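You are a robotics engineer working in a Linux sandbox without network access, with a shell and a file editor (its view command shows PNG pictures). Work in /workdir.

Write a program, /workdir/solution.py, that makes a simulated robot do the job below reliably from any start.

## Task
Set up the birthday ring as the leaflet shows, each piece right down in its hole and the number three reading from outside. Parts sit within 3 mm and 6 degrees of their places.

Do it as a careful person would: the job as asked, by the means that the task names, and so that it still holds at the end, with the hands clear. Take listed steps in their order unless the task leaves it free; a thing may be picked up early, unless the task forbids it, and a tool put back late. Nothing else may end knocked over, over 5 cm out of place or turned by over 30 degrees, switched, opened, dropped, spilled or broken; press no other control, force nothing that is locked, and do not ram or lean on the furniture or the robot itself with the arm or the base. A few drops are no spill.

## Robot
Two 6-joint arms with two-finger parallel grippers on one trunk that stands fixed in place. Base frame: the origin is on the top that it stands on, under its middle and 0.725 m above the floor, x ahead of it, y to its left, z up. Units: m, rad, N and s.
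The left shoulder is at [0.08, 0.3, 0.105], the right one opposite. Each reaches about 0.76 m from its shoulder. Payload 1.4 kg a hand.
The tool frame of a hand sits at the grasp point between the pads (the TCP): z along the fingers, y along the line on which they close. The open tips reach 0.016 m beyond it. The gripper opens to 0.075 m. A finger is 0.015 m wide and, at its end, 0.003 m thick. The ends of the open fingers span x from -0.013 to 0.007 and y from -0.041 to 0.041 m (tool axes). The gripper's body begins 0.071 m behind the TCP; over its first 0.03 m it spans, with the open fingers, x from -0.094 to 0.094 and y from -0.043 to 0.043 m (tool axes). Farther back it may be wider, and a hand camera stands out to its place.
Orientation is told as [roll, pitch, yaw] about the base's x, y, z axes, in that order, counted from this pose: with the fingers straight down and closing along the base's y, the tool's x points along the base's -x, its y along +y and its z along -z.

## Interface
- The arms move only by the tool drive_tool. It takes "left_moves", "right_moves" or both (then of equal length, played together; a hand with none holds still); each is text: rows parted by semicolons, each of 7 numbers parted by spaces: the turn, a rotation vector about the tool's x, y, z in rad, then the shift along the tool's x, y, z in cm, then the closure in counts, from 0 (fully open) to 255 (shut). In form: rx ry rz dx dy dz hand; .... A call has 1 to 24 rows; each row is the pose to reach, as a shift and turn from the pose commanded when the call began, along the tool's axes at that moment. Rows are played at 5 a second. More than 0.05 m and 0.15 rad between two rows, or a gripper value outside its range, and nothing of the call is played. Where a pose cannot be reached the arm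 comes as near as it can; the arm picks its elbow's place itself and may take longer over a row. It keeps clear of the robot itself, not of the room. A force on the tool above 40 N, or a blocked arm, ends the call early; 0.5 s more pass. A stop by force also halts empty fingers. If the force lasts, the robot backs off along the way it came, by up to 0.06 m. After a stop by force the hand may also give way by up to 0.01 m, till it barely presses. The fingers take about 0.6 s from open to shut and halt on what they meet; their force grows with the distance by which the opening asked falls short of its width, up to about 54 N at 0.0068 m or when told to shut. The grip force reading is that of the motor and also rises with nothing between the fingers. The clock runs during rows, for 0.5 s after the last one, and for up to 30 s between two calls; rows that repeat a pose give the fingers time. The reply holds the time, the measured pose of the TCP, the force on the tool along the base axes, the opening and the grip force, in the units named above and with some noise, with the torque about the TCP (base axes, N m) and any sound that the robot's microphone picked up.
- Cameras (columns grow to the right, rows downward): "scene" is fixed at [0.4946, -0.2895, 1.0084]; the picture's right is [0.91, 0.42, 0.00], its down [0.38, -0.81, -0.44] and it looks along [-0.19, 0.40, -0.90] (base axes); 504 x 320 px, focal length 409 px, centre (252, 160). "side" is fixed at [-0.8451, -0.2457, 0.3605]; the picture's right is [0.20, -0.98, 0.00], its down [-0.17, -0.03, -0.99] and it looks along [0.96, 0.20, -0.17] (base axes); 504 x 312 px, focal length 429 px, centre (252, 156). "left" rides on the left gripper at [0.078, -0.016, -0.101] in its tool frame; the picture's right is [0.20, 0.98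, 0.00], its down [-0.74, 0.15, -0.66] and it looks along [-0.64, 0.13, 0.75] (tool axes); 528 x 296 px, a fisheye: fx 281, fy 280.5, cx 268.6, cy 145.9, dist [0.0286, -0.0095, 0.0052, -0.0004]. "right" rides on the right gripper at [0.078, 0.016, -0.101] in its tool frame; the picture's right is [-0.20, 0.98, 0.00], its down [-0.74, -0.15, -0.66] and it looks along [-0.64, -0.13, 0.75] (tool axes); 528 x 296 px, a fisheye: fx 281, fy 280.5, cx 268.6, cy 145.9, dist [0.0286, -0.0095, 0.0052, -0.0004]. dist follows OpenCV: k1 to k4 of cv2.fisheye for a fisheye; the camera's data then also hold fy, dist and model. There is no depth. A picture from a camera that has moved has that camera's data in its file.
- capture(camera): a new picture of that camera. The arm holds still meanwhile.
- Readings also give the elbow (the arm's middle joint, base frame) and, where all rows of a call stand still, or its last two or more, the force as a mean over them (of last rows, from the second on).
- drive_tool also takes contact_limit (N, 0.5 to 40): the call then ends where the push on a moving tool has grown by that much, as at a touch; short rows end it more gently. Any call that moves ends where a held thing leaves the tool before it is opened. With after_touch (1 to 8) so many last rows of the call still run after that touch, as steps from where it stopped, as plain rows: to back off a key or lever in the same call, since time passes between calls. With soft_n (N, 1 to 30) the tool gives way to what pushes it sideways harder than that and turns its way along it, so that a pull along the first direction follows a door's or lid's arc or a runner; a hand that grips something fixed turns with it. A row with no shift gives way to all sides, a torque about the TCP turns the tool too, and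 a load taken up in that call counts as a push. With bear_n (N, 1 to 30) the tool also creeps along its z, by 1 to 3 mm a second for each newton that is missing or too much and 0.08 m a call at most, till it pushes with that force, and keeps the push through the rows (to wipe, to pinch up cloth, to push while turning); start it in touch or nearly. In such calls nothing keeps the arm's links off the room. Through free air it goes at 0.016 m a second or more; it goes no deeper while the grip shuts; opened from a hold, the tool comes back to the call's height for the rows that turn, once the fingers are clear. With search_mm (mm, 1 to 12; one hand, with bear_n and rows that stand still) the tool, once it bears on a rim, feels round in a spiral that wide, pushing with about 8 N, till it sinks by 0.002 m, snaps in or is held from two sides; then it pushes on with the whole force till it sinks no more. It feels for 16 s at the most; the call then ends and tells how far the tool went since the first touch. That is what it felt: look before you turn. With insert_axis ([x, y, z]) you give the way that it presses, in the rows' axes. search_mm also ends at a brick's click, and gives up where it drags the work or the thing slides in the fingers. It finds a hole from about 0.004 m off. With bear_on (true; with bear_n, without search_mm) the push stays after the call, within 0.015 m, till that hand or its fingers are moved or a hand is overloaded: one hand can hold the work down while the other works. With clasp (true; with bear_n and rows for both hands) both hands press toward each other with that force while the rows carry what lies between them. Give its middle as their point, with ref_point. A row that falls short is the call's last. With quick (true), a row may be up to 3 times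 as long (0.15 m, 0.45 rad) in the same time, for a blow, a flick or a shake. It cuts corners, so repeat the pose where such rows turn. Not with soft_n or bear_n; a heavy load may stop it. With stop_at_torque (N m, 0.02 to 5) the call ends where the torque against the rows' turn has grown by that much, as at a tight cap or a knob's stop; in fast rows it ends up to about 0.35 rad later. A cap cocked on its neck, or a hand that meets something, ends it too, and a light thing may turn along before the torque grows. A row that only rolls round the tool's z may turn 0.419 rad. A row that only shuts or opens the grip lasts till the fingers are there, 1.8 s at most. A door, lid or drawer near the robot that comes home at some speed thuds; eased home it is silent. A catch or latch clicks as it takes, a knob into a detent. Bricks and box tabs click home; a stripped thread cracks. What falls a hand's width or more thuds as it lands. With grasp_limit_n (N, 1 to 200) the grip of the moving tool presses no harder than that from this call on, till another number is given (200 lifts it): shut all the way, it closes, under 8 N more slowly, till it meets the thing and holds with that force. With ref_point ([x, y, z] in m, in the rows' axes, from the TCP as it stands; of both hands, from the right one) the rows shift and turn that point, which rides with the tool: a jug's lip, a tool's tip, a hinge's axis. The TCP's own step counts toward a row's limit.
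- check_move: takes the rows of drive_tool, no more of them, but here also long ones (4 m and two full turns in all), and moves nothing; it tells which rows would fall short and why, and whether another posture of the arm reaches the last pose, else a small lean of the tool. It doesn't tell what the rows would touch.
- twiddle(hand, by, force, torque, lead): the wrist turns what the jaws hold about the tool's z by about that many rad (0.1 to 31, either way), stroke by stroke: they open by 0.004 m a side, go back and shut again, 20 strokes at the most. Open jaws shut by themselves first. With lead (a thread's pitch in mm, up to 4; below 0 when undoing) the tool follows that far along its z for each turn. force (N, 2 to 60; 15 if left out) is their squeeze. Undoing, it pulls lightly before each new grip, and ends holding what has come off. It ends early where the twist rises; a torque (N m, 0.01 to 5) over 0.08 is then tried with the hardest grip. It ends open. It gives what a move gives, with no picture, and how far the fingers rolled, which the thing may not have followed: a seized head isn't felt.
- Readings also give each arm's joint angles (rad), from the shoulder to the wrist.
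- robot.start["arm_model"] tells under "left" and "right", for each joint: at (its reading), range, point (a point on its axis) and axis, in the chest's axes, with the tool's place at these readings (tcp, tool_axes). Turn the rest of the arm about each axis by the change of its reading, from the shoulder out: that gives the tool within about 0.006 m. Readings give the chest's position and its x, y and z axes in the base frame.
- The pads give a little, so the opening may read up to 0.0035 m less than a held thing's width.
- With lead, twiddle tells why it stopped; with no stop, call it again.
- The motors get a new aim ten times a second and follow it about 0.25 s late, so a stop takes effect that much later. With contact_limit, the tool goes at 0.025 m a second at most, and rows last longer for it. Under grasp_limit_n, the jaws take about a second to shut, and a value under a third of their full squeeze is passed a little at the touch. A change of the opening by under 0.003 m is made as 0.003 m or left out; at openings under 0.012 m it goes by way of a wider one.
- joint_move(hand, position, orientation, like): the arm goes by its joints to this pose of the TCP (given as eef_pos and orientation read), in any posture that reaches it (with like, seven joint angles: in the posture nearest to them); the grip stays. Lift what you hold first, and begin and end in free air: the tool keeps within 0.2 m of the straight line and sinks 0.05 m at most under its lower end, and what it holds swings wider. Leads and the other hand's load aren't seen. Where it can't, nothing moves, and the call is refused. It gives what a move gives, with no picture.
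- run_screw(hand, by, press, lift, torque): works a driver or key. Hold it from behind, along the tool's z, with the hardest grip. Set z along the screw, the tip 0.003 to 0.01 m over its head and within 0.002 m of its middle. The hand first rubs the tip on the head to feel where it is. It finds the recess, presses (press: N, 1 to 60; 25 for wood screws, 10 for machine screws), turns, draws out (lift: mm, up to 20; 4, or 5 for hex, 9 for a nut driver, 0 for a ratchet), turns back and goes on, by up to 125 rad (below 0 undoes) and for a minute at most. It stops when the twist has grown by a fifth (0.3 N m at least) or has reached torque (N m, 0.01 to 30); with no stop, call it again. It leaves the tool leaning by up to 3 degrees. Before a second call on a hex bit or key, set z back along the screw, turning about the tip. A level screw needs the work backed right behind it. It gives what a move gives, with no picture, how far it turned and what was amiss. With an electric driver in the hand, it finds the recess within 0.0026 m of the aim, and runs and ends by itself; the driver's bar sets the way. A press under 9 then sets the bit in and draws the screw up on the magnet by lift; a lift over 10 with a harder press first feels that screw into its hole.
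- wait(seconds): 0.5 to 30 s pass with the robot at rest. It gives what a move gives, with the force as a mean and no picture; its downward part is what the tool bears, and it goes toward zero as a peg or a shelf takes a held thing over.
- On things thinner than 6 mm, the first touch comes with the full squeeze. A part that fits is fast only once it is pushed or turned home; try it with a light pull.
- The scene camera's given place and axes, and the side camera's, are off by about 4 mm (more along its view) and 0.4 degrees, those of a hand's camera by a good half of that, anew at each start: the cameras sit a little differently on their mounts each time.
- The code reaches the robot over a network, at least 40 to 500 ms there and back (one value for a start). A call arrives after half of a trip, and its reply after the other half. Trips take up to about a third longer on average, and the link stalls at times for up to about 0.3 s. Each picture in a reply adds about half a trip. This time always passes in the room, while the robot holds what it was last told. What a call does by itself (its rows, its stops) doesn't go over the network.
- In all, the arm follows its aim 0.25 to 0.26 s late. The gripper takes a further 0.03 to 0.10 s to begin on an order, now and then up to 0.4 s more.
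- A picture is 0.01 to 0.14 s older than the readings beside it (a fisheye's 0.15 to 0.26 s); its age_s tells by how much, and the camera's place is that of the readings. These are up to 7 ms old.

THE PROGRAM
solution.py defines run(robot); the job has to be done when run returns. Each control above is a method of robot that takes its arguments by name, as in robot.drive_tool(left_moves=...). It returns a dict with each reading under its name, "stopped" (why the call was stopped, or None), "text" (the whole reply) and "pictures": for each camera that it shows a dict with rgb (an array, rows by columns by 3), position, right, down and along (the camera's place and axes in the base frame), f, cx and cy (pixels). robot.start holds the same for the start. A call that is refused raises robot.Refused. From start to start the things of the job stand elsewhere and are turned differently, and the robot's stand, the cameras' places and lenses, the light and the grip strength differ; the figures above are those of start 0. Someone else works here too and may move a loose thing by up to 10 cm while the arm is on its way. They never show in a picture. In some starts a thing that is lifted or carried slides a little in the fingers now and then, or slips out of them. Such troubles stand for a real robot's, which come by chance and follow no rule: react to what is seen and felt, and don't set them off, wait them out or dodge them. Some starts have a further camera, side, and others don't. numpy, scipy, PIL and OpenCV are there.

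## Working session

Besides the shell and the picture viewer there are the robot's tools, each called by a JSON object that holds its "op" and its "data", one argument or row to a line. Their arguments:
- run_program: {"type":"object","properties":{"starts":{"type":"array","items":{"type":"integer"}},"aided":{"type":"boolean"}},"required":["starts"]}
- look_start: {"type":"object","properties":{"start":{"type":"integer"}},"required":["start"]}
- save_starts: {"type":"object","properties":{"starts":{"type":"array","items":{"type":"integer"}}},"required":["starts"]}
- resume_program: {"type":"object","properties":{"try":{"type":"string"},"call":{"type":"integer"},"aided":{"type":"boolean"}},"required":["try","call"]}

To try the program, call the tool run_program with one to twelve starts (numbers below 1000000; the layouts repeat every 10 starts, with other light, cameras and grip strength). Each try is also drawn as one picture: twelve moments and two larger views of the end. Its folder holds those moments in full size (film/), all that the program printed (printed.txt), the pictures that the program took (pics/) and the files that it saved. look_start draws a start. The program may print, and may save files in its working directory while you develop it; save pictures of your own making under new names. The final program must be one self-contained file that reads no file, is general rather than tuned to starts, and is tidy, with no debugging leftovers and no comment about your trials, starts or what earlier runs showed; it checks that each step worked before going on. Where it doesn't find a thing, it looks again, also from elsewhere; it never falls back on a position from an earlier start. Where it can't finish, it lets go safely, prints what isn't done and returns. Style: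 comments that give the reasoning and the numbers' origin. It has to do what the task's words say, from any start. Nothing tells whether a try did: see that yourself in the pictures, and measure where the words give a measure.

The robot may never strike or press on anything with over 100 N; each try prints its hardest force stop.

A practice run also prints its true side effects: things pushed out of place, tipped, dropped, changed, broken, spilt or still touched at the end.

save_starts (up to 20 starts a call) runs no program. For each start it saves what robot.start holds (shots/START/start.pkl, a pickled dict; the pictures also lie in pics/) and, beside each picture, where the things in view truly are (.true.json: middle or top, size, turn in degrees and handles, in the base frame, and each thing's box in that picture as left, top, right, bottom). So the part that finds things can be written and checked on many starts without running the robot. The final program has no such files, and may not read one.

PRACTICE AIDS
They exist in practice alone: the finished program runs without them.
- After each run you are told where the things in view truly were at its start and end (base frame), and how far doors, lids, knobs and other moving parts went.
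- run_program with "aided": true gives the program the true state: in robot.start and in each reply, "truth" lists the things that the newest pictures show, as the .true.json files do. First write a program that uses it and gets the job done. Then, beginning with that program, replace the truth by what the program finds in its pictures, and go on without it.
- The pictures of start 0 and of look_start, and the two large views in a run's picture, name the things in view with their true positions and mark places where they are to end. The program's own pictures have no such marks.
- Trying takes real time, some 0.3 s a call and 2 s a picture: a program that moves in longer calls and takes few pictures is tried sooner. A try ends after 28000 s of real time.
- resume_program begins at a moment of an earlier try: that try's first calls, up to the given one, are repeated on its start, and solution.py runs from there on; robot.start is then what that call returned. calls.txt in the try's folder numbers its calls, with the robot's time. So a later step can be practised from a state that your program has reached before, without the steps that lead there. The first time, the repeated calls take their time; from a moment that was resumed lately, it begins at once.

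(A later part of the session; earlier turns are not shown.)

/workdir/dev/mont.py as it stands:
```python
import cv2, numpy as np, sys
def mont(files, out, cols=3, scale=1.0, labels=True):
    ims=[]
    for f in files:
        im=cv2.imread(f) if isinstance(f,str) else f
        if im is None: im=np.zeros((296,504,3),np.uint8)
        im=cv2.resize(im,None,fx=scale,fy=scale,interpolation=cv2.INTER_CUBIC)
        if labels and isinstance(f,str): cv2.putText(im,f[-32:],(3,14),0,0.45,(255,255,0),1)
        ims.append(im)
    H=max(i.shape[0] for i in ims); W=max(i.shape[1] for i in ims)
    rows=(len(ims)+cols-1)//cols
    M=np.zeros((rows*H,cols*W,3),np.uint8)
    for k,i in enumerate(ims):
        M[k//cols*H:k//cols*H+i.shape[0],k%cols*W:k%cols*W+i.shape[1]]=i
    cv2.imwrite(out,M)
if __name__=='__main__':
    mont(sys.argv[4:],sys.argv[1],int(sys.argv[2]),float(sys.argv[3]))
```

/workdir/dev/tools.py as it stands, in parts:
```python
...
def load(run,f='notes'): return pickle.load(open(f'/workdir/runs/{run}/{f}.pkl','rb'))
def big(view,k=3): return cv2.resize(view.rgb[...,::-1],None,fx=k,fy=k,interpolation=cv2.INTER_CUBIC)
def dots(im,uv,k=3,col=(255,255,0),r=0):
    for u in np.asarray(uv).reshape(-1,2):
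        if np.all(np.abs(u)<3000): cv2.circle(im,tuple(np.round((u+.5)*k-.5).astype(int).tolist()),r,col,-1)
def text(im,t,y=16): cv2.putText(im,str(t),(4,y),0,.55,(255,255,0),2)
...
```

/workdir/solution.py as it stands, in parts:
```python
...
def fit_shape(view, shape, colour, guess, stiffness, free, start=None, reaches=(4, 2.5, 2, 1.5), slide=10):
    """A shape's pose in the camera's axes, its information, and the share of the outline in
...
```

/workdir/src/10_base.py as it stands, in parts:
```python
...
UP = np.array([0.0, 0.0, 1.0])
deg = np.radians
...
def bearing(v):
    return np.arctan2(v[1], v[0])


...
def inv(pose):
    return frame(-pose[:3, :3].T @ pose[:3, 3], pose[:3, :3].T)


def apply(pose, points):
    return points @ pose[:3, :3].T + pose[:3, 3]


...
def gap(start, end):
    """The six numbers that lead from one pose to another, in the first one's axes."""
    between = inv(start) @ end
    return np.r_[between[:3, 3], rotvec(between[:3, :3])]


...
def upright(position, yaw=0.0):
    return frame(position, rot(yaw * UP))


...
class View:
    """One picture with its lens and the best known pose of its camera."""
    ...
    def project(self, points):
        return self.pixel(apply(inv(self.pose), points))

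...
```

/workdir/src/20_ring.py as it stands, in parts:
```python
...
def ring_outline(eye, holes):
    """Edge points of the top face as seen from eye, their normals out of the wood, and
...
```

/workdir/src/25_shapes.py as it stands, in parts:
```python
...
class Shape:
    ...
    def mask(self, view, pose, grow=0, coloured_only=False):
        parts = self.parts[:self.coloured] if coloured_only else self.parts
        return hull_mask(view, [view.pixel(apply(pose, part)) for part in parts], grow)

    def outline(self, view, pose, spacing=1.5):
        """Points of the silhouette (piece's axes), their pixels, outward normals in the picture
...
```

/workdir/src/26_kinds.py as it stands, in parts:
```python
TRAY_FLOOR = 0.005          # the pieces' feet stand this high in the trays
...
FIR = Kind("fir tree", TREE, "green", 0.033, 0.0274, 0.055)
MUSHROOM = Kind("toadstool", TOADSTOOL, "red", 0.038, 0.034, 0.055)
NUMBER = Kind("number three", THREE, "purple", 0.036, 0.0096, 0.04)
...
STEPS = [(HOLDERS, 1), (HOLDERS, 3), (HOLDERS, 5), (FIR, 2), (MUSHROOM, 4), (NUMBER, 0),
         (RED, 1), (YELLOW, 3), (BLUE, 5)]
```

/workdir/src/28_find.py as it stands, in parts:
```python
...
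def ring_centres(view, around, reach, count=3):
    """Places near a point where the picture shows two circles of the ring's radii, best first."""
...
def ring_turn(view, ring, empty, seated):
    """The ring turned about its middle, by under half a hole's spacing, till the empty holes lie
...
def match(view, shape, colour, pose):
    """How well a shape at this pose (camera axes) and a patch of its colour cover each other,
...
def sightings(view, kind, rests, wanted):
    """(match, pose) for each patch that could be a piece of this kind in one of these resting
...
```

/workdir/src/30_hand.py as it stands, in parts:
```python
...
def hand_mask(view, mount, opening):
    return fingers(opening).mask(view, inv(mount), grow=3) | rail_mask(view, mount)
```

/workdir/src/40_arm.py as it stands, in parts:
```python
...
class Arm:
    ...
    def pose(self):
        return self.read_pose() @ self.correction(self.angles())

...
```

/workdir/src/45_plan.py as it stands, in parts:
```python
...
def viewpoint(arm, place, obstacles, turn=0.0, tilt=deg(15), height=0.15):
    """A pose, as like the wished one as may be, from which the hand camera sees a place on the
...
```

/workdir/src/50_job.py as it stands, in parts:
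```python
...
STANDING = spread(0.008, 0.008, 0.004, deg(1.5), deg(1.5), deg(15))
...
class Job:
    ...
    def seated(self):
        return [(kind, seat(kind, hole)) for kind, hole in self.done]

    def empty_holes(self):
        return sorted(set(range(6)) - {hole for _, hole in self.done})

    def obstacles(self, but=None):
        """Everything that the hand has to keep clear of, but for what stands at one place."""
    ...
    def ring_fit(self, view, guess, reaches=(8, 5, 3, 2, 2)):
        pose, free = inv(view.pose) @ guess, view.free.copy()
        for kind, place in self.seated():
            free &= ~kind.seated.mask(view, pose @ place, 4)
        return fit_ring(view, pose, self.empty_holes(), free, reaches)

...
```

{"op": "run_program", "data": {
  "starts": [1,4],
  "aided": true
}}

```text
start 1: the program ran to its end; ended at 267 s after 199 calls; force stops 0; side effects: party toadstool is still touched; picture: runs/011_start1/film.png
truly, at the start (base frame, m): birthday ring middle [0.308, 0.127, 0.01], turned -140.0 degrees; candle holder middle [0.515, 0.388, 0.02], turned -45.0 degrees; red birthday candle middle [0.496, 0.255, 0.051], turned -45.0 degrees; candle holder middle [0.477, 0.35, 0.02], turned -45.0 degrees; yellow birthday candle middle [0.572, 0.332, 0.051], turned -45.0 degrees; candle holder middle [0.439, 0.312, 0.02], turned -45.0 degrees; blue birthday candle middle [0.534, 0.293, 0.051], turned -45.0 degrees; wooden number three middle [0.137, -0.047, 0.043], turned -135.0 degrees; wooden fir tree middle [0.176, -0.008, 0.04], turned -135.0 degrees; wooden toadstool middle [0.1, -0.084, 0.037], turned -135.0 degrees; candle tray middle [0.506, 0.322, 0.009], turned -135.0 degrees; birthday ring leaflet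 middle [0.487, -0.151, 0.133], turned -133.0 degrees; figure tray middle [0.138, -0.046, 0.009], turned -135.0 degrees
truly, at the end (base frame, m): birthday ring middle [0.308, 0.127, 0.01], turned -140.0 degrees; candle holder middle [0.362, 0.062, 0.02], turned -110.0 degrees; red birthday candle middle [0.496, 0.255, 0.051], turned -45.0 degrees; candle holder middle [0.224, 0.113, 0.02], turned -100.0 degrees; yellow birthday candle middle [0.572, 0.332, 0.051], turned -45.0 degrees; candle holder middle [0.337, 0.207, 0.02], turned -20.0 degrees; blue birthday candle middle [0.534, 0.293, 0.051], turned -45.0 degrees; wooden number three middle [0.136, -0.049, 0.043], turned -135.0 degrees; wooden fir tree middle [0.278, 0.047, 0.04], turned -64.0 degrees; wooden toadstool middle [0.206, 0.173, 0.165], turned -67.0 degrees; birthday ring leaflet middle [0.487, -0.151, 0.133], turned -133.0 degrees; figure tray middle [0.138, -0.047, 0.009], turned -135.0 degrees; candle tray middle [0.506, 0.322, 0.009], turned -135.0 degrees
 0.9 -0.1  3.8]
  154  pressed [ 0.7  0.4 -2.9]
  157  slid [ 0.9 -0.4 -3.7]
  160  upright [  1.1   1.1 -10. ] [-4.2  2.1 -2.3]
  163  home [  0.9  -0.3 -15.6] [-7.1  4.1 14.7]
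      pic 30 place call 124
  169 seat candle holder 0.69 [-0.2 -0.2 -0.3] [-0.2 -0.3  3.4]
      pic 31 find call 126
      pic 32 pick call 128
  177 pick fir tree 0.8662 [173.1 -10.7   8.3] [  6.   -2.7 -48.5] [-0.   0.5 -0.5]
      pic 33 pick call 132
  181 pick fir tree 0.9034 [172.8  -9.9   8.7] [ -5.2   1.  -18.7] [ 0.2  0.2 -0. ]
      pic 34 pick call 135
  184 pick fir tree 0.8201 [171.2  -9.5   6.7] [-0.7  0.8 -2.9] [-0.2 -0.1 -0.1]
      pic 35 pick call 137
  185 pick fir tree 0.8756 [171.7  -9.9   7.3] [ 0.2 -0.4  1.4] [-0.3 -0.2 -0.1]
  190 place plan 0.0 -0.1335 -0.1335
      pic 36 carry call 143
  195 held 1.0 [ 1.1 -0.3  1.1] [-0.1 -2.7 -0. ] 27.4
  195 ring moved 0.0004
      pic 37 hover call 146
  198 held 1.0 [-0.1  0.   0.1] [ 0.1 -0.1 -0.2] 27.4
  198 mouth 0.85 1.0 [-0.9 -1.2  1.1] foot [ 0.9 -1.4 18. ]
      pic 38 hover call 149
  201 mouth 0.84 1.0 [ 0.  -0.1 -0.4] foot [1.2 0.7 5.2]
  208 steer 10 [0.8 0.  3.3]
  210  pressed [ 0.3 -1.1 -2.1]
  213  slid [ 0.  -0.2 -2.7]
  216  upright [-0.6 -1.1 -8.5] [-3.6  5.5 -0.6]
  218  home [ -1.4  -0.5 -13.5] [-1.6  2.4 14.3]
      pic 39 place call 168
  224 seat fir tree 0.99 [-0.1  0.3  0.6] [ 0.1 -0.4 -1. ]
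      pic 40 find call 170
      pic 41 pick call 172
  231 pick toadstool 0.9752 [ 94.2 -86.4   9.7] [  6.3   1.9 -43.9] [0.4 0.2 0.6]
      pic 42 pick call 176
  234 pick toadstool 0.9789 [ 95.2 -85.8  10. ] [ -6.2  -0.9 -20.2] [-0.2  0.1 -0.2]
      pic 43 pick call 179
  237 pick toadstool 0.9497 [ 95.4 -85.3   9.8] [-0.6  0.9 -1.1] [-0.2 -0.1 -0.5]
  243 place plan 0.0 -0.4888 -0.4888
      pic 44 carry call 185
  247 held 0.79 [ 1.9  0.7 -0.9] [ 1.1 -1.9  0.1] 34.4
  247 ring moved None
      pic 45 view_ring call 187
  250 place plan 0.0 -0.4051 -0.4051
      pic 46 carry call 189
  253 held 0.8 [-0.1  0.1  0.1] [0.1 0.  0.1] 34.4
  253 ring moved None
      pic 47 view_ring call 191
  256 place plan 0.0 -0.3321 -0.3321
      pic 48 carry call 193
  259 held 0.83 [-0.1 -0.1  0. ] [-0.1  0.1  0.1] 34.4
  259 ring moved None
      pic 49 view_ring call 195
  262 place plan 0.0 -0.1928 -0.1928
      pic 50 carry call 197
  264 held 0.8 [-0.2 -0.2  0.1] [-0.1  0.1 -0.2] 34.4
  264 ring moved None
      pic 51 view_ring call 199
the ring does not stay in sight
TROUBLE the ring does not stay in sight

start 4: the program ran to its end; ended at 488 s after 284 calls; force stops 0; side effects: party candle yellow is still touched; picture: runs/011_start4/film.png
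truly, at the start (base frame, m): birthday ring middle [0.276, -0.212, 0.01], turned -90.0 degrees; candle holder middle [0.23, 0.15, 0.02], turned 1.0 degrees; red birthday candle middle [0.313, 0.044, 0.051], turned 1.0 degrees; candle holder middle [0.232, 0.096, 0.02], turned 1.0 degrees; yellow birthday candle middle [0.31, 0.152, 0.051], turned 1.0 degrees; candle holder middle [0.233, 0.042, 0.02], turned 1.0 degrees; blue birthday candle middle [0.311, 0.098, 0.051], turned 1.0 degrees; wooden number three middle [0.289, -0.443, 0.043], turned -87.0 degrees; wooden fir tree middle [0.286, -0.387, 0.04], turned -87.0 degrees; wooden toadstool middle [0.292, -0.495, 0.037], turned -87.0 degrees; figure tray middle [0.289, -0.441, 0.009], turned -87.0 degrees; birthday ring leaflet middle [0.607, -0.171, 0.133], turned -91.0 degrees; candle tray middle [0.272, 0.097, 0.009], turned -89.0 degrees
truly, at the end (base frame, m): birthday ring middle [0.276, -0.212, 0.01], turned -90.0 degrees; candle holder middle [0.233, -0.139, 0.02], turned -29.0 degrees; red birthday candle middle [0.234, -0.286, 0.056], turned -93.0 degrees; candle holder middle [0.361, -0.211, 0.02], turned -52.0 degrees; yellow birthday candle middle [0.312, -0.225, 0.161], turned -34.0 degrees; candle holder middle [0.233, -0.286, 0.02], turned -88.0 degrees; blue birthday candle middle [0.313, 0.1, 0.051], turned 1.0 degrees; wooden number three middle [0.29, -0.444, 0.043], turned -87.0 degrees; wooden fir tree middle [0.287, -0.388, 0.04], turned -87.0 degrees; wooden toadstool middle [0.318, -0.138, 0.037], turned -15.0 degrees; figure tray middle [0.29, -0.442, 0.009], turned -87.0 degrees; birthday ring leaflet middle [0.607, -0.171, 0.133], turned -91.0 degrees; candle tray middle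 [0.273, 0.099, 0.009], turned -89.0 degrees
05
  365 mouth 0.93 1.0 [ 0.  -0.1  0.1] foot [ 0.2 -0.9  4.2]
  368 steer 3 [ 1.8 -0.1  3.2]
  370  pressed [ 2.6  1.1 -1. ]
  373  slid [ 1.2  0.2 -4.2]
  376  upright [ 0.4  1.4 -9.1] [-4.8 -2.7 -1.8]
  379  home [ -0.3   1.  -14.5] [ 0.6  0.9 14.1]
      pic 60 place call 217
  385 seat toadstool 0.94 [ 0.7  0.2 -0. ] [ 0.3 -0.6 -0.6]
      pic 61 find call 219
the number three or its hole is out of reach
      pic 62 find call 221
the number three or its hole is out of reach
      pic 63 find call 223
the number three or its hole is out of reach
      pic 64 find call 225
      pic 65 pick call 227
  404 pick red candle 0.9402 [313.8  41.4   6.5] [ -3.3  -1.8 -73.4] [0.1 0.6 0.4]
      pic 66 pick call 231
  408 pick red candle 0.9471 [314.8  42.6   7.9] [ -1.8   0.9 -16.6] [-0.1  0.4  0.3]
      pic 67 pick call 234
  412 pick red candle 0.8812 [314.7  40.2   6.9] [-2.1 -0.7 -1. ] [ 0.  -0.2  0.1]
      pic 68 pick call 236
  414 pick red candle 0.9719 [314.2  38.5   8. ] [-0.6  1.3  3.7] [-0.3  0.2 -0.1]
      pic 69 pick call 238
  415 pick red candle 0.9213 [315.   39.8   7.8] [ 1.3 -0.   2.4] [-0.1  0.1  0. ]
  421 place plan 0.1856 -20.0004 -180.0004
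      pic 70 carry call 245
  428 held 0.91 [ 1.4 -0.4  2.3] [-0.6 -1.1 -0.1] 11.2
  428 ring moved 0.0019
      pic 71 hover call 248
  432 held 0.97 [ 0.9 -0.  -0.6] [-0.2 -2.7  0.2] 11.2
  432 mouth 0.99 0.9 [-0.2 -0.4 -0.1] foot [ 1.2  1.3 19.1]
      pic 72 hover call 251
  436 mouth 0.98 0.99 [0.1 0.1 0.5] foot [ 0.7 -0.4  3.9]
  439 steer 2 [ 1.7 -0.1  2.5]
  440  pressed [ 3.1  0.  -0.9]
  443  slid [-0.5  0.5 -3.5]
  446  upright [ 0.4 -0.7 -9.5] [ 1.1 -2.   2. ]
  449  home [ -0.5   0.3 -22.9] [1.2 0.2 1.9]
      pic 73 place call 262
  456 seat red candle 0.7 [ 0.2 -0.   1.1] [ 0.2  0.5 -0.9]
      pic 74 find call 264
      pic 75 pick call 266
  464 pick yellow candle 1.0 [312.5 152.    8. ] [-22.5   1.  -69.6] [-0.3 -0.7 -0.3]
      pic 76 pick call 270
  469 pick yellow candle 0.9733 [314.4 150.2   8.6] [ -8.6   2.4 -17.5] [-0.   0.3 -0. ]
      pic 77 pick call 273
  473 pick yellow candle 0.9786 [311.8 148.8   9.8] [-1.3 -0.7  2.7] [0.1 0.  0.2]
      pic 78 pick call 275
  474 pick yellow candle 0.9948 [311.3 150.1   9.9] [ 0.2 -1.1 -0.1] [ 0.2 -0.1  0.1]
  481 place plan 0.0 0.1389 0.1389
      pic 79 carry call 281
  485 held 0.98 [ 2.2 -0.5  0.5] [-1.  -2.3  0.1] 11.2
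  485 ring moved None
the hand's camera does not find the ring
TROUBLE the hand's camera does not find the ring
```

```bash
cd /workdir && grep -v "  pic " runs/011_start1/printed.txt | head -70; echo; grep -v "  pic " runs/011_start4/printed.txt | head -110
```

```text
   33 pick candle holder 0.7655 [475.4 354.9   4.4] [  5.2  -1.4 -41.8] [0.2 0.2 0.3]
   36 pick candle holder 0.8941 [475.2 353.7   5.2] [ -5.5   0.9 -18.8] [0.  0.  0.1]
   39 pick candle holder 0.8444 [475.3 352.4   4.9] [ 0.3  0.3 -1.3] [-0.4 -0.1 -0.2]
   45 place plan 0.0 -0.3288 -0.3288
   49 held 0.84 [-0.1  0.   0.5] [-0.3  0.1 -0.1] 15.2
   49 ring moved 0.003
   52 held 0.84 [ 0.  -0.1  0.1] [ 0.2 -0.6  0. ] 15.2
   52 mouth 0.83 1.0 [-0.8 -1.   0.4] foot [ 0.6  1.6 17. ]
   54 mouth 0.86 1.0 [0.5 0.9 0.1] foot [ 0.6 -0.5  4. ]
   57 steer 3 [ 1.1 -0.2  3.3]
   58  pressed [ 1.5  0.4 -2. ]
   61  slid [ 1.1 -0.  -3.7]
   64  upright [ 0.7  0.5 -9.1] [-2.2  3.8 -1.5]
   67  home [  0.1  -0.7 -15.1] [-1.6  4.1 10.2]
   72 seat candle holder 0.76 [-0.6 -0.1  0.9] [ 0.3  0.3 -2.9]
   78 pick candle holder 0.8912 [512.7 391.5   6.3] [  5.3  -1.  -41.3] [0.3 0.1 0.5]
   82 pick candle holder 0.9273 [511.8 392.9   5.5] [ -6.1  -0.5 -23.4] [0.1 0.4 0.1]
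   85 pick candle holder 0.9231 [512.2 392.8   7.7] [-0.8  0.5  1.3] [-0.2 -0.4 -0.2]
   90 place plan 0.0 -0.2468 -0.2468
   95 held 0.86 [-2.1 -0.4 -0.5] [-1.1 -0.8  0.1] 14.8
   95 ring moved 0.0015
   98 held 0.84 [-0.2 -0.1  0.2] [-0.2  0.1  0.1] 14.8
   98 mouth 0.81 1.0 [-0.8 -0.6  0.6] foot [-0.5  0.1 19. ]
  100 mouth 0.79 1.0 [ 0.5 -0.4  0.2] foot [0.4 0.5 3.6]
  102 steer 2 [1.2 0.2 2.9]
  103  pressed [ 1.1  0.7 -1.9]
  107  slid [ 1.   0.1 -4. ]
  110  upright [ 0.7  1.1 -8.5] [-5.5  4.  -1.4]
  112  home [  0.1   1.7 -14.7] [-3.9  2.2  6.8]
  117 seat candle holder 0.82 [0.3 0.  0.7] [-0.2 -0.5 -2. ]
the candle holder is no longer where it was
  130 pick candle holder 0.7742 [520.7 341.1   5. ] [ -2.2  -2.  -41.6] [ 0.1  0.5 -0.7]
  134 pick candle holder 0.7722 [520.6 339.2   5.3] [-11.4   3.1 -20.4] [-0.3  0.1  0.1]
  136 pick candle holder 0.733 [519.9 340.3   4.9] [-1.7  0.9 -1.6] [-0.4  0.1 -0. ]
  142 place plan 0.0 -0.2417 -0.2417
  146 held 0.83 [-0.3 -0.6  0.5] [-1.4  0.2  0. ] 15.2
  146 ring moved 0.0031
  149 held 0.87 [ 0.3  0.2 -0.1] [ 0.3 -0.2  0.5] 15.2
  149 mouth 0.83 1.0 [-1.2  0.  -0. ] foot [ 0.3  0.1 18.2]
  151 mouth 0.85 1.0 [ 0.1 -1.1  0.3] foot [1.5 0.3 4.5]
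  153 steer 2 [ 0.9 -0.1  3.8]
  154  pressed [ 0.7  0.4 -2.9]
  157  slid [ 0.9 -0.4 -3.7]
  160  upright [  1.1   1.1 -10. ] [-4.2  2.1 -2.3]
  163  home [  0.9  -0.3 -15.6] [-7.1  4.1 14.7]
  169 seat candle holder 0.69 [-0.2 -0.2 -0.3] [-0.2 -0.3  3.4]
  177 pick fir tree 0.8662 [173.1 -10.7   8.3] [  6.   -2.7 -48.5] [-0.   0.5 -0.5]
  181 pick fir tree 0.9034 [172.8  -9.9   8.7] [ -5.2   1.  -18.7] [ 0.2  0.2 -0. ]
  184 pick fir tree 0.8201 [171.2  -9.5   6.7] [-0.7  0.8 -2.9] [-0.2 -0.1 -0.1]
  185 pick fir tree 0.8756 [171.7  -9.9   7.3] [ 0.2 -0.4  1.4] [-0.3 -0.2 -0.1]
  190 place plan 0.0 -0.1335 -0.1335
  195 held 1.0 [ 1.1 -0.3  1.1] [-0.1 -2.7 -0. ] 27.4
  195 ring moved 0.0004
  198 held 1.0 [-0.1  0.   0.1] [ 0.1 -0.1 -0.2] 27.4
  198 mouth 0.85 1.0 [-0.9 -1.2  1.1] foot [ 0.9 -1.4 18. ]
  201 mouth 0.84 1.0 [ 0.  -0.1 -0.4] foot [1.2 0.7 5.2]
  208 steer 10 [0.8 0.  3.3]
  210  pressed [ 0.3 -1.1 -2.1]
  213  slid [ 0.  -0.2 -2.7]
  216  upright [-0.6 -1.1 -8.5] [-3.6  5.5 -0.6]
  218  home [ -1.4  -0.5 -13.5] [-1.6  2.4 14.3]
  224 seat fir tree 0.99 [-0.1  0.3  0.6] [ 0.1 -0.4 -1. ]
  231 pick toadstool 0.9752 [ 94.2 -86.4   9.7] [  6.3   1.9 -43.9] [0.4 0.2 0.6]
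  234 pick toadstool 0.9789 [ 95.2 -85.8  10. ] [ -6.2  -0.9 -20.2] [-0.2  0.1 -0.2]
  237 pick toadstool 0.9497 [ 95.4 -85.3   9.8] [-0.6  0.9 -1.1] [-0.2 -0.1 -0.5]
  243 place plan 0.0 -0.4888 -0.4888
  247 held 0.79 [ 1.9  0.7 -0.9] [ 1.1 -1.9  0.1] 34.4
  247 ring moved None
  250 place plan 0.0 -0.4051 -0.4051
  253 held 0.8 [-0.1  0.1  0.1] [0.1 0.  0.1] 34.4

   46 pick candle holder 0.8085 [238.9  45.5   8.7] [  7.    2.4 -43. ] [-0.1  0.6 -0.3]
   51 pick candle holder 0.8614 [239.   45.4   8. ] [ -6.    0.1 -21.7] [-0.  -0.3  0.1]
   54 pick candle holder 0.8436 [238.9  44.8   8.2] [-1.9 -0.2 -0.8] [0.1 0.3 0.1]
   60 place plan 0.1584 -19.8513 -179.8513
   66 held 0.83 [ 1.5 -0.2  1.6] [-0.2 -0.7  0.2] 15.1
   66 ring moved 0.0025
   69 held 0.81 [-0.2 -0.1  0.1] [-0.5  0.3 -0.2] 15.1
   69 mouth 0.97 1.0 [ 0.9 -0.4 -0.6] foot [ 0.9  2.2 19.3]
   73 mouth 0.98 1.0 [-0.1 -0.1 -0.2] foot [ 1.4 -0.5  5. ]
   76 steer 3 [ 0.8 -0.   3.2]
   78  pressed [ 0.3  0.4 -2.7]
   81  slid [-0.4  0.5 -5. ]
   84  upright [ -1.   -0.2 -10.3] [ 3.3 -1.   2.1]
   87  home [ -0.3   0.  -15.8] [-0.1  0.4 21.2]
   94 seat candle holder 0.78 [0.3 0.1 0.2] [ 0.  -0.3 -1.6]
  102 pick candle holder 0.9441 [236.5 101.1   9.6] [  6.4  -0.  -42.8] [-0.1  0.4 -0.6]
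  107 pick candle holder 0.9281 [236.8 100.    8.9] [ -7.1   0.8 -21.6] [-0.1  0.2  0.1]
  110 pick candle holder 0.809 [237.4  99.7   9.3] [-0.7  0.  -0.6] [ 0.2 -0.   0.2]
  117 place plan 0.0 0.2033 0.2033
  121 held 0.85 [ 1.2 -0.5  2. ] [-1.1 -0.8  0.2] 15.1
  121 ring moved 0.0022
  125 held 0.87 [-0.1  0.   0.1] [ 0.2 -0.4 -0.2] 15.1
  125 mouth 0.99 1.0 [ 0.1  0.7 -0.2] foot [-1.6 -2.2 19.2]
  129 mouth 0.99 1.0 [ 0.2  1.6 -0.2] foot [ 1.6 -1.2  5.2]
  131 steer 2 [1.2 0.1 3.7]
  133  pressed [ 1.5 -0.  -3.2]
  136  slid [ 1.8 -1.1 -4.3]
  139  upright [ 1.2 -0.4 -9.4] [-4.9 -2.3 -1.5]
  142  home [  0.4  -0.6 -15.3] [-0.3  1.2 11.8]
  148 seat candle holder 0.88 [0.3 0.1 0.4] [-0.2 -0.3  1.8]
  158 pick candle holder 0.9041 [235.4 153.2   8.7] [  1.5  -0.4 -42.1] [-0.1 -0.6 -0.3]
  163 pick candle holder 0.9085 [235.5 153.3   9.4] [ -0.3   0.1 -17.4] [-0.1  1.4  0.2]
  166 pick candle holder 0.884 [235.2 153.   10.5] [-0.  -0.2  1.8] [-0.1 -0.2  0.2]
  172 place plan 0.0 0.2164 0.2164
  176 held 0.9 [-2.1 -0.5 -1.4] [-1.1 -0.1 -0. ] 14.8
  176 ring moved 0.002
  180 held 0.85 [-0.1  0.  -0. ] [0.2 0.1 0.1] 14.8
  180 mouth 0.94 1.0 [0.5 1.5 0.5] foot [-1.4 -2.2 18.5]
  184 mouth 0.98 1.0 [-0.1  1.3  0.6] foot [ 1.5 -1.4  3.6]
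  188 steer 4 [1.3 0.5 2.9]
  190  pressed [ 1.7 -0.1 -1.8]
  193  slid [ 1.2 -0.2 -3.6]
  196  upright [ 0.8 -0.8 -9.2] [-2.9 -2.7 -2. ]
  199  home [  0.   -0.5 -15.1] [-1.8 -0.7 12.8]
  205 seat candle holder 0.81 [0.2 0.1 0.7] [-0.4  0.1  0.6]
no fir tree is to be seen
no fir tree is to be seen
no fir tree is to be seen
  338 pick toadstool 0.9661 [ 291.6 -497.3    6. ] [  6.1  -0.9 -45.6] [0.2 0.3 0.5]
  342 pick toadstool 0.9716 [ 290.7 -497.3    6.4] [ -6.4   0.  -20.5] [-0.1  0.1  0. ]
  346 pick toadstool 0.9809 [ 291.2 -496.3    6.6] [-0.3 -0.5 -0. ] [-0.1 -0.2 -0.1]
  352 place plan 0.0 -0.0973 -0.0973
  357 held 0.89 [ 2.5  0.4 -0.4] [ 0.6 -2.4  0. ] 34.4
  357 ring moved 0.0017
  361 held 0.93 [-0.1 -0.1  0.1] [-0.   0.  -0.4] 34.4
  361 mouth 0.94 1.0 [0.5 0.7 0.1] foot [-2.   0.2 19. ]
  365 mouth 0.93 1.0 [ 0.  -0.1  0.1] foot [ 0.2 -0.9  4.2]
  368 steer 3 [ 1.8 -0.1  3.2]
  370  pressed [ 2.6  1.1 -1. ]
  373  slid [ 1.2  0.2 -4.2]
  376  upright [ 0.4  1.4 -9.1] [-4.8 -2.7 -1.8]
  379  home [ -0.3   1.  -14.5] [ 0.6  0.9 14.1]
  385 seat toadstool 0.94 [ 0.7  0.2 -0. ] [ 0.3 -0.6 -0.6]
the number three or its hole is out of reach
the number three or its hole is out of reach
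the number three or its hole is out of reach
  404 pick red candle 0.9402 [313.8  41.4   6.5] [ -3.3  -1.8 -73.4] [0.1 0.6 0.4]
  408 pick red candle 0.9471 [314.8  42.6   7.9] [ -1.8   0.9 -16.6] [-0.1  0.4  0.3]
  412 pick red candle 0.8812 [314.7  40.2   6.9] [-2.1 -0.7 -1. ] [ 0.  -0.2  0.1]
  414 pick red candle 0.9719 [314.2  38.5   8. ] [-0.6  1.3  3.7] [-0.3  0.2 -0.1]
  415 pick red candle 0.9213 [315.   39.8   7.8] [ 1.3 -0.   2.4] [-0.1  0.1  0. ]
  421 place plan 0.1856 -20.0004 -180.0004
  428 held 0.91 [ 1.4 -0.4  2.3] [-0.6 -1.1 -0.1] 11.2
  428 ring moved 0.0019
  432 held 0.97 [ 0.9 -0.  -0.6] [-0.2 -2.7  0.2] 11.2
  432 mouth 0.99 0.9 [-0.2 -0.4 -0.1] foot [ 1.2  1.3 19.1]
  436 mouth 0.98 0.99 [0.1 0.1 0.5] foot [ 0.7 -0.4  3.9]
  439 steer 2 [ 1.7 -0.1  2.5]
  440  pressed [ 3.1  0.  -0.9]
  443  slid [-0.5  0.5 -3.5]
  446  upright [ 0.4 -0.7 -9.5] [ 1.1 -2.   2. ]
  449  home [ -0.5   0.3 -22.9] [1.2 0.2 1.9]
  456 seat red candle 0.7 [ 0.2 -0.   1.1] [ 0.2  0.5 -0.9]
  464 pick yellow candle 1.0 [312.5 152.    8. ] [-22.5   1.  -69.6] [-0.3 -0.7 -0.3]
  469 pick yellow candle 0.9733 [314.4 150.2   8.6] [ -8.6   2.4 -17.5] [-0.   0.3 -0. ]
  473 pick yellow candle 0.9786 [311.8 148.8   9.8] [-1.3 -0.7  2.7] [0.1 0.  0.2]
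  474 pick yellow candle 0.9948 [311.3 150.1   9.9] [ 0.2 -1.1 -0.1] [ 0.2 -0.1  0.1]
  481 place plan 0.0 0.1389 0.1389
  485 held 0.98 [ 2.2 -0.5  0.5] [-1.  -2.3  0.1] 11.2
  485 ring moved None
the hand's camera does not find the ring
TROUBLE the hand's camera does not find the ring
```

```bash
cd /workdir && cat >> dev/tools.py <<'E'
KINDS={k.name:k for k,_ in STEPS}
class Replay:
    def __init__(s,run):
        s.log=load(run,'log'); s.notes=load(run)
    def view(s,i):
        n=s.notes[i]; v=View(s.log[n['call']][2]['pictures'][n['side']]); v.pose=n['pose']; v.fingers_free=v.free=~hand_mask(v,n['mount'],n['opening'])
        if n['held'] is not None: v.free=v.free&~KINDS[n['kind']].shape.mask(v,inv(n['mount'])@n['held'],3)
        return v
    def job(s,i):
        class R: start=s.log[0][2]
        n=s.notes[i]; J=Job(R); J.arm=J.arms[n['side']=='right']; J.arm.mount=n['mount']; J.ring=n['ring']; J.done=[(KINDS[k],h) for k,h in n['done']]
        J.loose=[(KINDS[k],p) for k,p in n['loose']]; J.held=n['held']; J.kind=KINDS.get(n['kind']); J.arm.reply=s.log[n['call']-1][2] if 'left_eef_pos' in s.log[n['call']-1][2] else J.arm.reply
        J.note=lambda *a:print(*a); return J
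    def show(s,idx,out='v/a.png',cols=3,k=1):
        ims=[]
        for i in idx:
            v=s.view(i); im=big(v,k); text(im,f"{i} {s.notes[i]['tag']}"); ims.append(im)
        mont(ims,out,cols)
E
cat > /tmp/m.py <<'E'
exec(open('dev/tools.py').read())
ims=[]
for run,idx in [('011_start1',[0,2,3,4,36,44,45]),('011_start4',[70,79,80,81,82])]:
    R=Replay(run)
    for i in idx:
        if i>=len(R.notes): continue
        v=R.view(i); J=R.job(i); im=big(v,1); text(im,f'{run} {i}')
        pts,_,_=ring_outline(apply(inv(J.ring),v.pose[:3,3]),range(6)); dots(im,v.project(apply(J.ring,pts)),1); ims.append(im)
        for c in ring_centres(v,J.ring[:3,3],.13):
            g,sc=ring_turn(v,upright(c,bearing(J.ring[:,0])),J.empty_holes(),J.seated()); print(run,i,gap(J.ring,g)*1e3,round(sc,2),J.ring_fit(v,g)[2])
mont(ims,'v/a.png',3)
E
python3 /tmp/m.py
```

```text
011_start1 0 [ 15.69 -14.9    0.     0.     0.    34.91] 0.88 0.8632707774798928
011_start1 0 [189.16 119.47   0.     0.     0.   -87.27] 0.34 0.2324159021406728
011_start1 0 [-30.21 -45.51   0.     0.     0.   -17.45] 0.27 0.14245014245014245
011_start1 2 [  0.     0.     0.     0.     0.   -34.91] 0.88 0.8810810810810811
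011_start1 2 [ -48.24   26.47    0.      0.      0.   -139.63] 0.32 0.19935691318327975
011_start1 2 [ 233.57  132.7     0.      0.      0.   -209.44] 0.32 0.24883720930232558
011_start1 3 [  0.     0.     0.     0.     0.   -52.36] 0.75 0.844776119402985
011_start1 3 [ 30.03  45.63   0.     0.     0.   418.88] 0.26 0.17191977077363896
011_start1 3 [-225.45  -97.79    0.      0.      0.    139.63] 0.41 0.30275229357798167
011_start1 4 [ -1.    -5.92   0.     0.     0.   -17.45] 0.5 0.84375
011_start1 4 [-181.54 -174.2     0.      0.      0.    157.08] 0.24 0.16
011_start1 4 [-145.66 -153.9     0.      0.      0.   -139.63] 0.34 0.16707021791767554
011_start1 36 [ -0.     0.    -0.07   2.02   0.78 -17.45] 0.56 0.9121951219512195
011_start1 36 [  48.48 -224.44   -0.56    2.12    0.49  261.8 ] 0.2 0.3697478991596639
011_start1 36 [  1.64 -53.79  -0.18   2.05   0.69  69.81] 0.21 0.24279835390946503
011_start1 44 [ 1.53 -1.29 -0.25 -2.83 -5.27  0.01] 0.32 0.7950819672131147
011_start1 44 [  51.67 -266.78    0.76   -1.38   -5.89 -523.59] 0.08 0.18374558303886926
011_start1 44 [  47.14 -228.84    0.63   -1.73   -5.76 -401.42] 0.23 0.19540229885057472
011_start1 45 [ 0.   -0.   -0.27 -2.83 -5.27  0.01] 0.68 0.8121546961325967
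011_start1 45 [ 42.7  -36.23   0.06  -4.06  -4.47 488.7 ] 0.22 0.24154589371980675
011_start1 45 [ 55.78  -5.36   0.04  -3.54  -4.84 279.26] 0.25 0.25133689839572193
011_start4 70 [ 1.99  2.01  0.31  6.26 -0.3  -0.  ] 0.54 0.9481865284974094
011_start4 70 [ -41.1   191.76    1.48    6.24    0.91 -383.97] 0.29 0.24714828897338403
011_start4 70 [ -38.92  159.77    1.28    6.25    0.85 -366.52] 0.25 0.21487603305785125
011_start4 79 [-37.87 -84.06   0.21  -4.1    1.92 -52.36] 0.18 0.21428571428571427
011_start4 79 [-101.89  -72.16    0.29   -3.79    2.51  244.34] 0.18 0.17073170731707318
011_start4 79 [ -33.83 -112.05    0.31   -3.87    2.37  174.53] 0.08 0.26153846153846155
```

View /workdir/v/a.png

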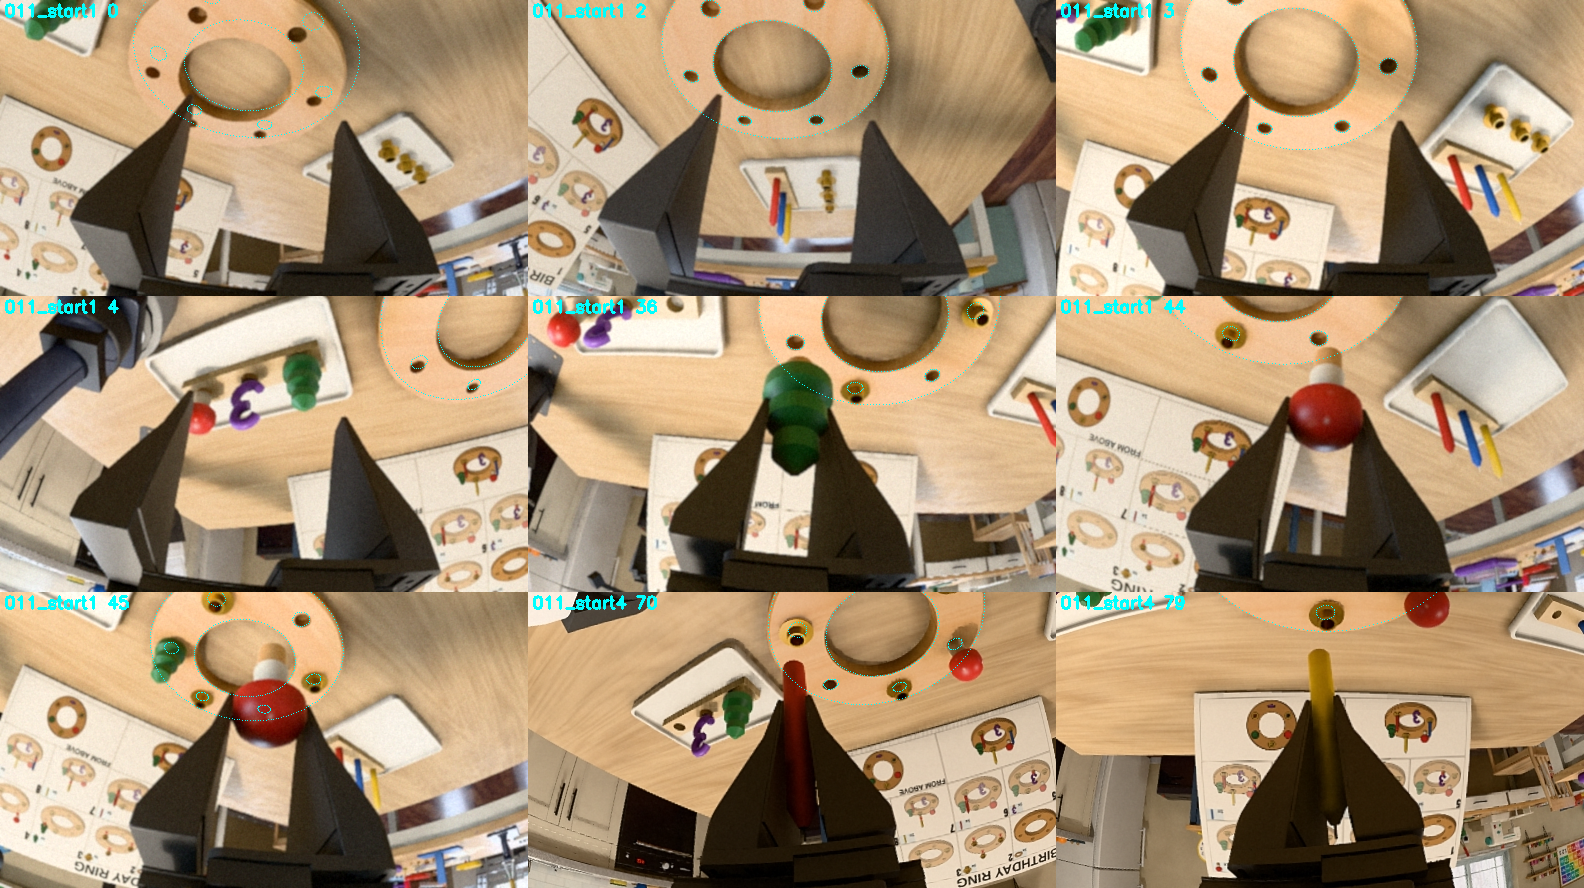

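```bash
cd /workdir && cat > /tmp/m.py <<'E'
exec(open('dev/tools.py').read())
R=Replay('011_start4'); idx=[i for i,n in enumerate(R.notes) if n['tag'] in('find','find_front')]; print(idx); ims=[]
for i in idx[:3]+idx[5:12]:
    v=R.view(i); im=big(v,1); text(im,i)
    for k in (FIR,NUMBER,MUSHROOM):
        rests=[(k.waiting,upright(TRAY_FLOOR*UP,a)) for a in ([0] if k.is_round else deg(np.arange(0,360,20)))]
        for m,P in sightings(v,k,rests,lambda p:True)[:1]:
            L,_,share=fit_shape(v,k.waiting,k.colour,inv(v.pose)@P,STANDING,v.free); print(i,k.name,round(m,2),round(share,2),round(match(v,k.waiting,k.colour,L),2),(v.pose@L)[:3,3]*1e3)
            if k is FIR: dots(im,k.waiting.outline(v,L,3)[1],1)
    ims.append(im)
mont(ims[:9],'v/a.png',3)
E
python3 /tmp/m.py
```

```text
[4, 5, 13, 21, 29, 30, 31, 32, 33, 34, 35, 36, 37, 38, 39, 40, 41, 42, 43, 44, 45, 46, 47, 48, 49, 50, 51, 52, 53, 61, 62, 63, 64, 74]
4 fir tree 0.93 0.96 0.92 [ 288.34 -392.68    6.07]
4 number three 0.9 0.99 0.88 [ 292.58 -448.49    5.1 ]
4 toadstool 0.91 0.91 0.89 [ 294.32 -501.39    6.55]
5 toadstool 0.35 0.23 0.4 [322.74 396.15   0.14]
13 fir tree 0.28 0.0 0.28 [-383.09 1845.26    5.  ]
13 number three 0.3 0.43 0.25 [853.98  16.78   3.95]
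13 toadstool 0.37 0.22 0.41 [324.27 388.5    1.25]
30 fir tree 0.18 0.62 0.17 [773.69 -48.23  -0.66]
30 number three 0.32 0.67 0.31 [1035.13  339.36    6.27]
30 toadstool 0.28 0.33 0.24 [542.38 302.92  17.31]
31 fir tree 0.16 0.54 0.16 [ 818.73 -280.87   -1.59]
31 number three 0.36 0.45 0.31 [764.26  -3.58  -0.88]
31 toadstool 0.65 0.4 0.66 [684.59 156.14   2.51]
32 fir tree 0.1 0.46 0.1 [551.85 -91.98   7.69]
32 number three 0.12 0.4 0.13 [515.16 -76.64   5.98]
32 toadstool 0.32 0.43 0.3 [304.55  38.64   4.71]
33 fir tree 0.11 0.55 0.11 [ 889.75 -183.53   -3.46]
33 number three 0.29 0.44 0.28 [ 185.34 1262.82    3.37]
33 toadstool 0.29 0.27 0.27 [318.75  58.79   7.27]
34 fir tree 0.1 0.46 0.1 [827.35 -15.05   3.51]
34 toadstool 0.9 0.97 0.92 [ 291.38 -497.12    5.17]
35 number three 0.24 0.09 0.25 [-105.77   68.93    7.87]
35 toadstool 0.35 0.18 0.28 [183.22 391.38  -3.12]
36 toadstool 0.91 0.91 0.92 [ 291.56 -497.89    6.14]
```

View /workdir/v/a.png

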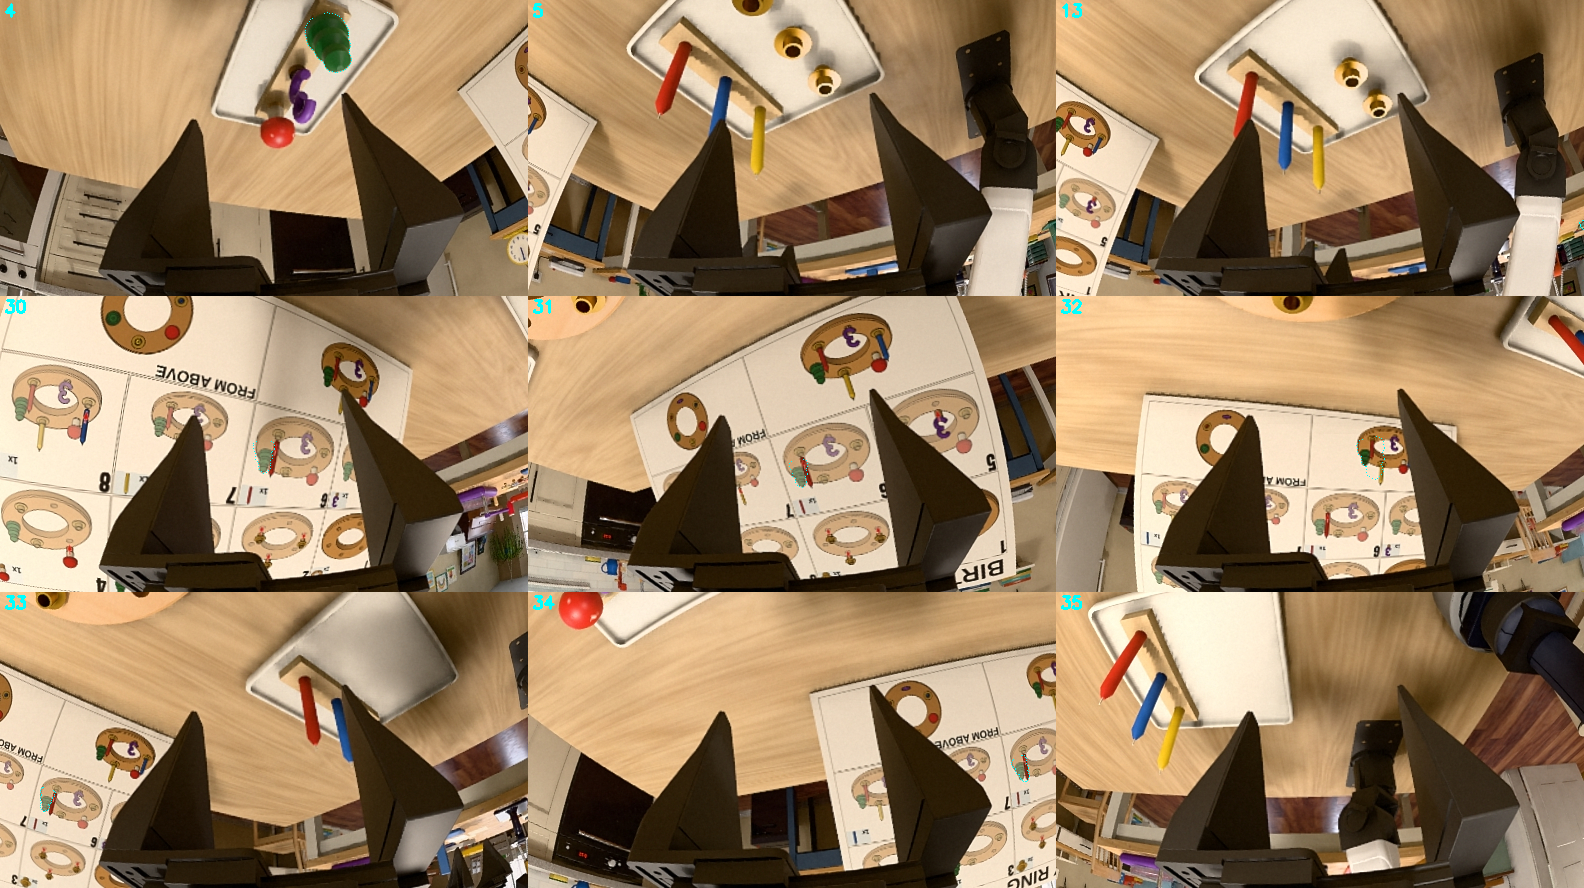

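```bash
cd /workdir && cat > /tmp/m.py <<'E'
exec(open('dev/tools.py').read())
R=Replay('011_start4')
for i in (5,13,21,29,30,31,32,33):
    n=R.notes[i]; print(i,n['call'],[(k[:4],(p[:2,3]*1e3).round().tolist()) for k,p in n['loose']],'TCP',(n['pose']@inv(n['mount']))[:3,3])
J=R.job(29); print(viewpoint(J.arm,np.array([.288,-.392,.006]),J.obstacles()))
R.show([29,4])
E
python3 /tmp/m.py
```

```text
5 21 [('fir ', [288.0, -393.0]), ('toad', [294.0, -501.0]), ('numb', [293.0, -448.0])] TCP [0.22 0.07 0.15]
13 56 [('cand', [237.0, 101.0]), ('cand', [235.0, 155.0]), ('fir ', [288.0, -393.0]), ('toad', [294.0, -501.0]), ('numb', [293.0, -448.0]), ('red ', [320.0, 49.0]), ('yell', [321.0, 163.0]), ('blue', [312.0, 98.0])] TCP [0.22 0.02 0.15]
21 91 [('cand', [236.0, 155.0]), ('fir ', [575.0, -114.0]), ('toad', [294.0, -501.0]), ('numb', [293.0, -448.0]), ('red ', [316.0, 46.0]), ('yell', [317.0, 155.0]), ('blue', [322.0, 106.0])] TCP [0.22 0.07 0.15]
29 127 [('fir ', [575.0, -114.0]), ('toad', [294.0, -501.0]), ('numb', [293.0, -448.0]), ('red ', [318.0, 46.0]), ('yell', [318.0, 156.0]), ('blue', [317.0, 100.0])] TCP [ 0.46 -0.17  0.15]
30 130 [('fir ', [575.0, -114.0]), ('toad', [294.0, -501.0]), ('numb', [293.0, -448.0]), ('red ', [318.0, 46.0]), ('yell', [318.0, 156.0]), ('blue', [317.0, 100.0])] TCP [ 0.49 -0.21  0.15]
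31 132 [('fir ', [575.0, -114.0]), ('toad', [294.0, -501.0]), ('numb', [293.0, -448.0]), ('red ', [318.0, 46.0]), ('yell', [318.0, 156.0]), ('blue', [317.0, 100.0])] TCP [ 0.45 -0.09  0.15]
32 134 [('fir ', [575.0, -114.0]), ('toad', [294.0, -501.0]), ('numb', [293.0, -448.0]), ('red ', [318.0, 46.0]), ('yell', [357.0, -152.0]), ('blue', [317.0, 100.0])] TCP [ 0.36 -0.2   0.15]
33 136 [('fir ', [575.0, -114.0]), ('toad', [294.0, -501.0]), ('numb', [293.0, -448.0]), ('red ', [314.0, 29.0]), ('yell', [357.0, -152.0]), ('blue', [317.0, 100.0])] TCP [ 0.27 -0.06  0.15]
[[-0.74  0.67  0.06  0.24]
 [ 0.67  0.74 -0.06 -0.37]
 [-0.09  0.   -1.    0.15]
 [ 0.    0.    0.    1.  ]]
```

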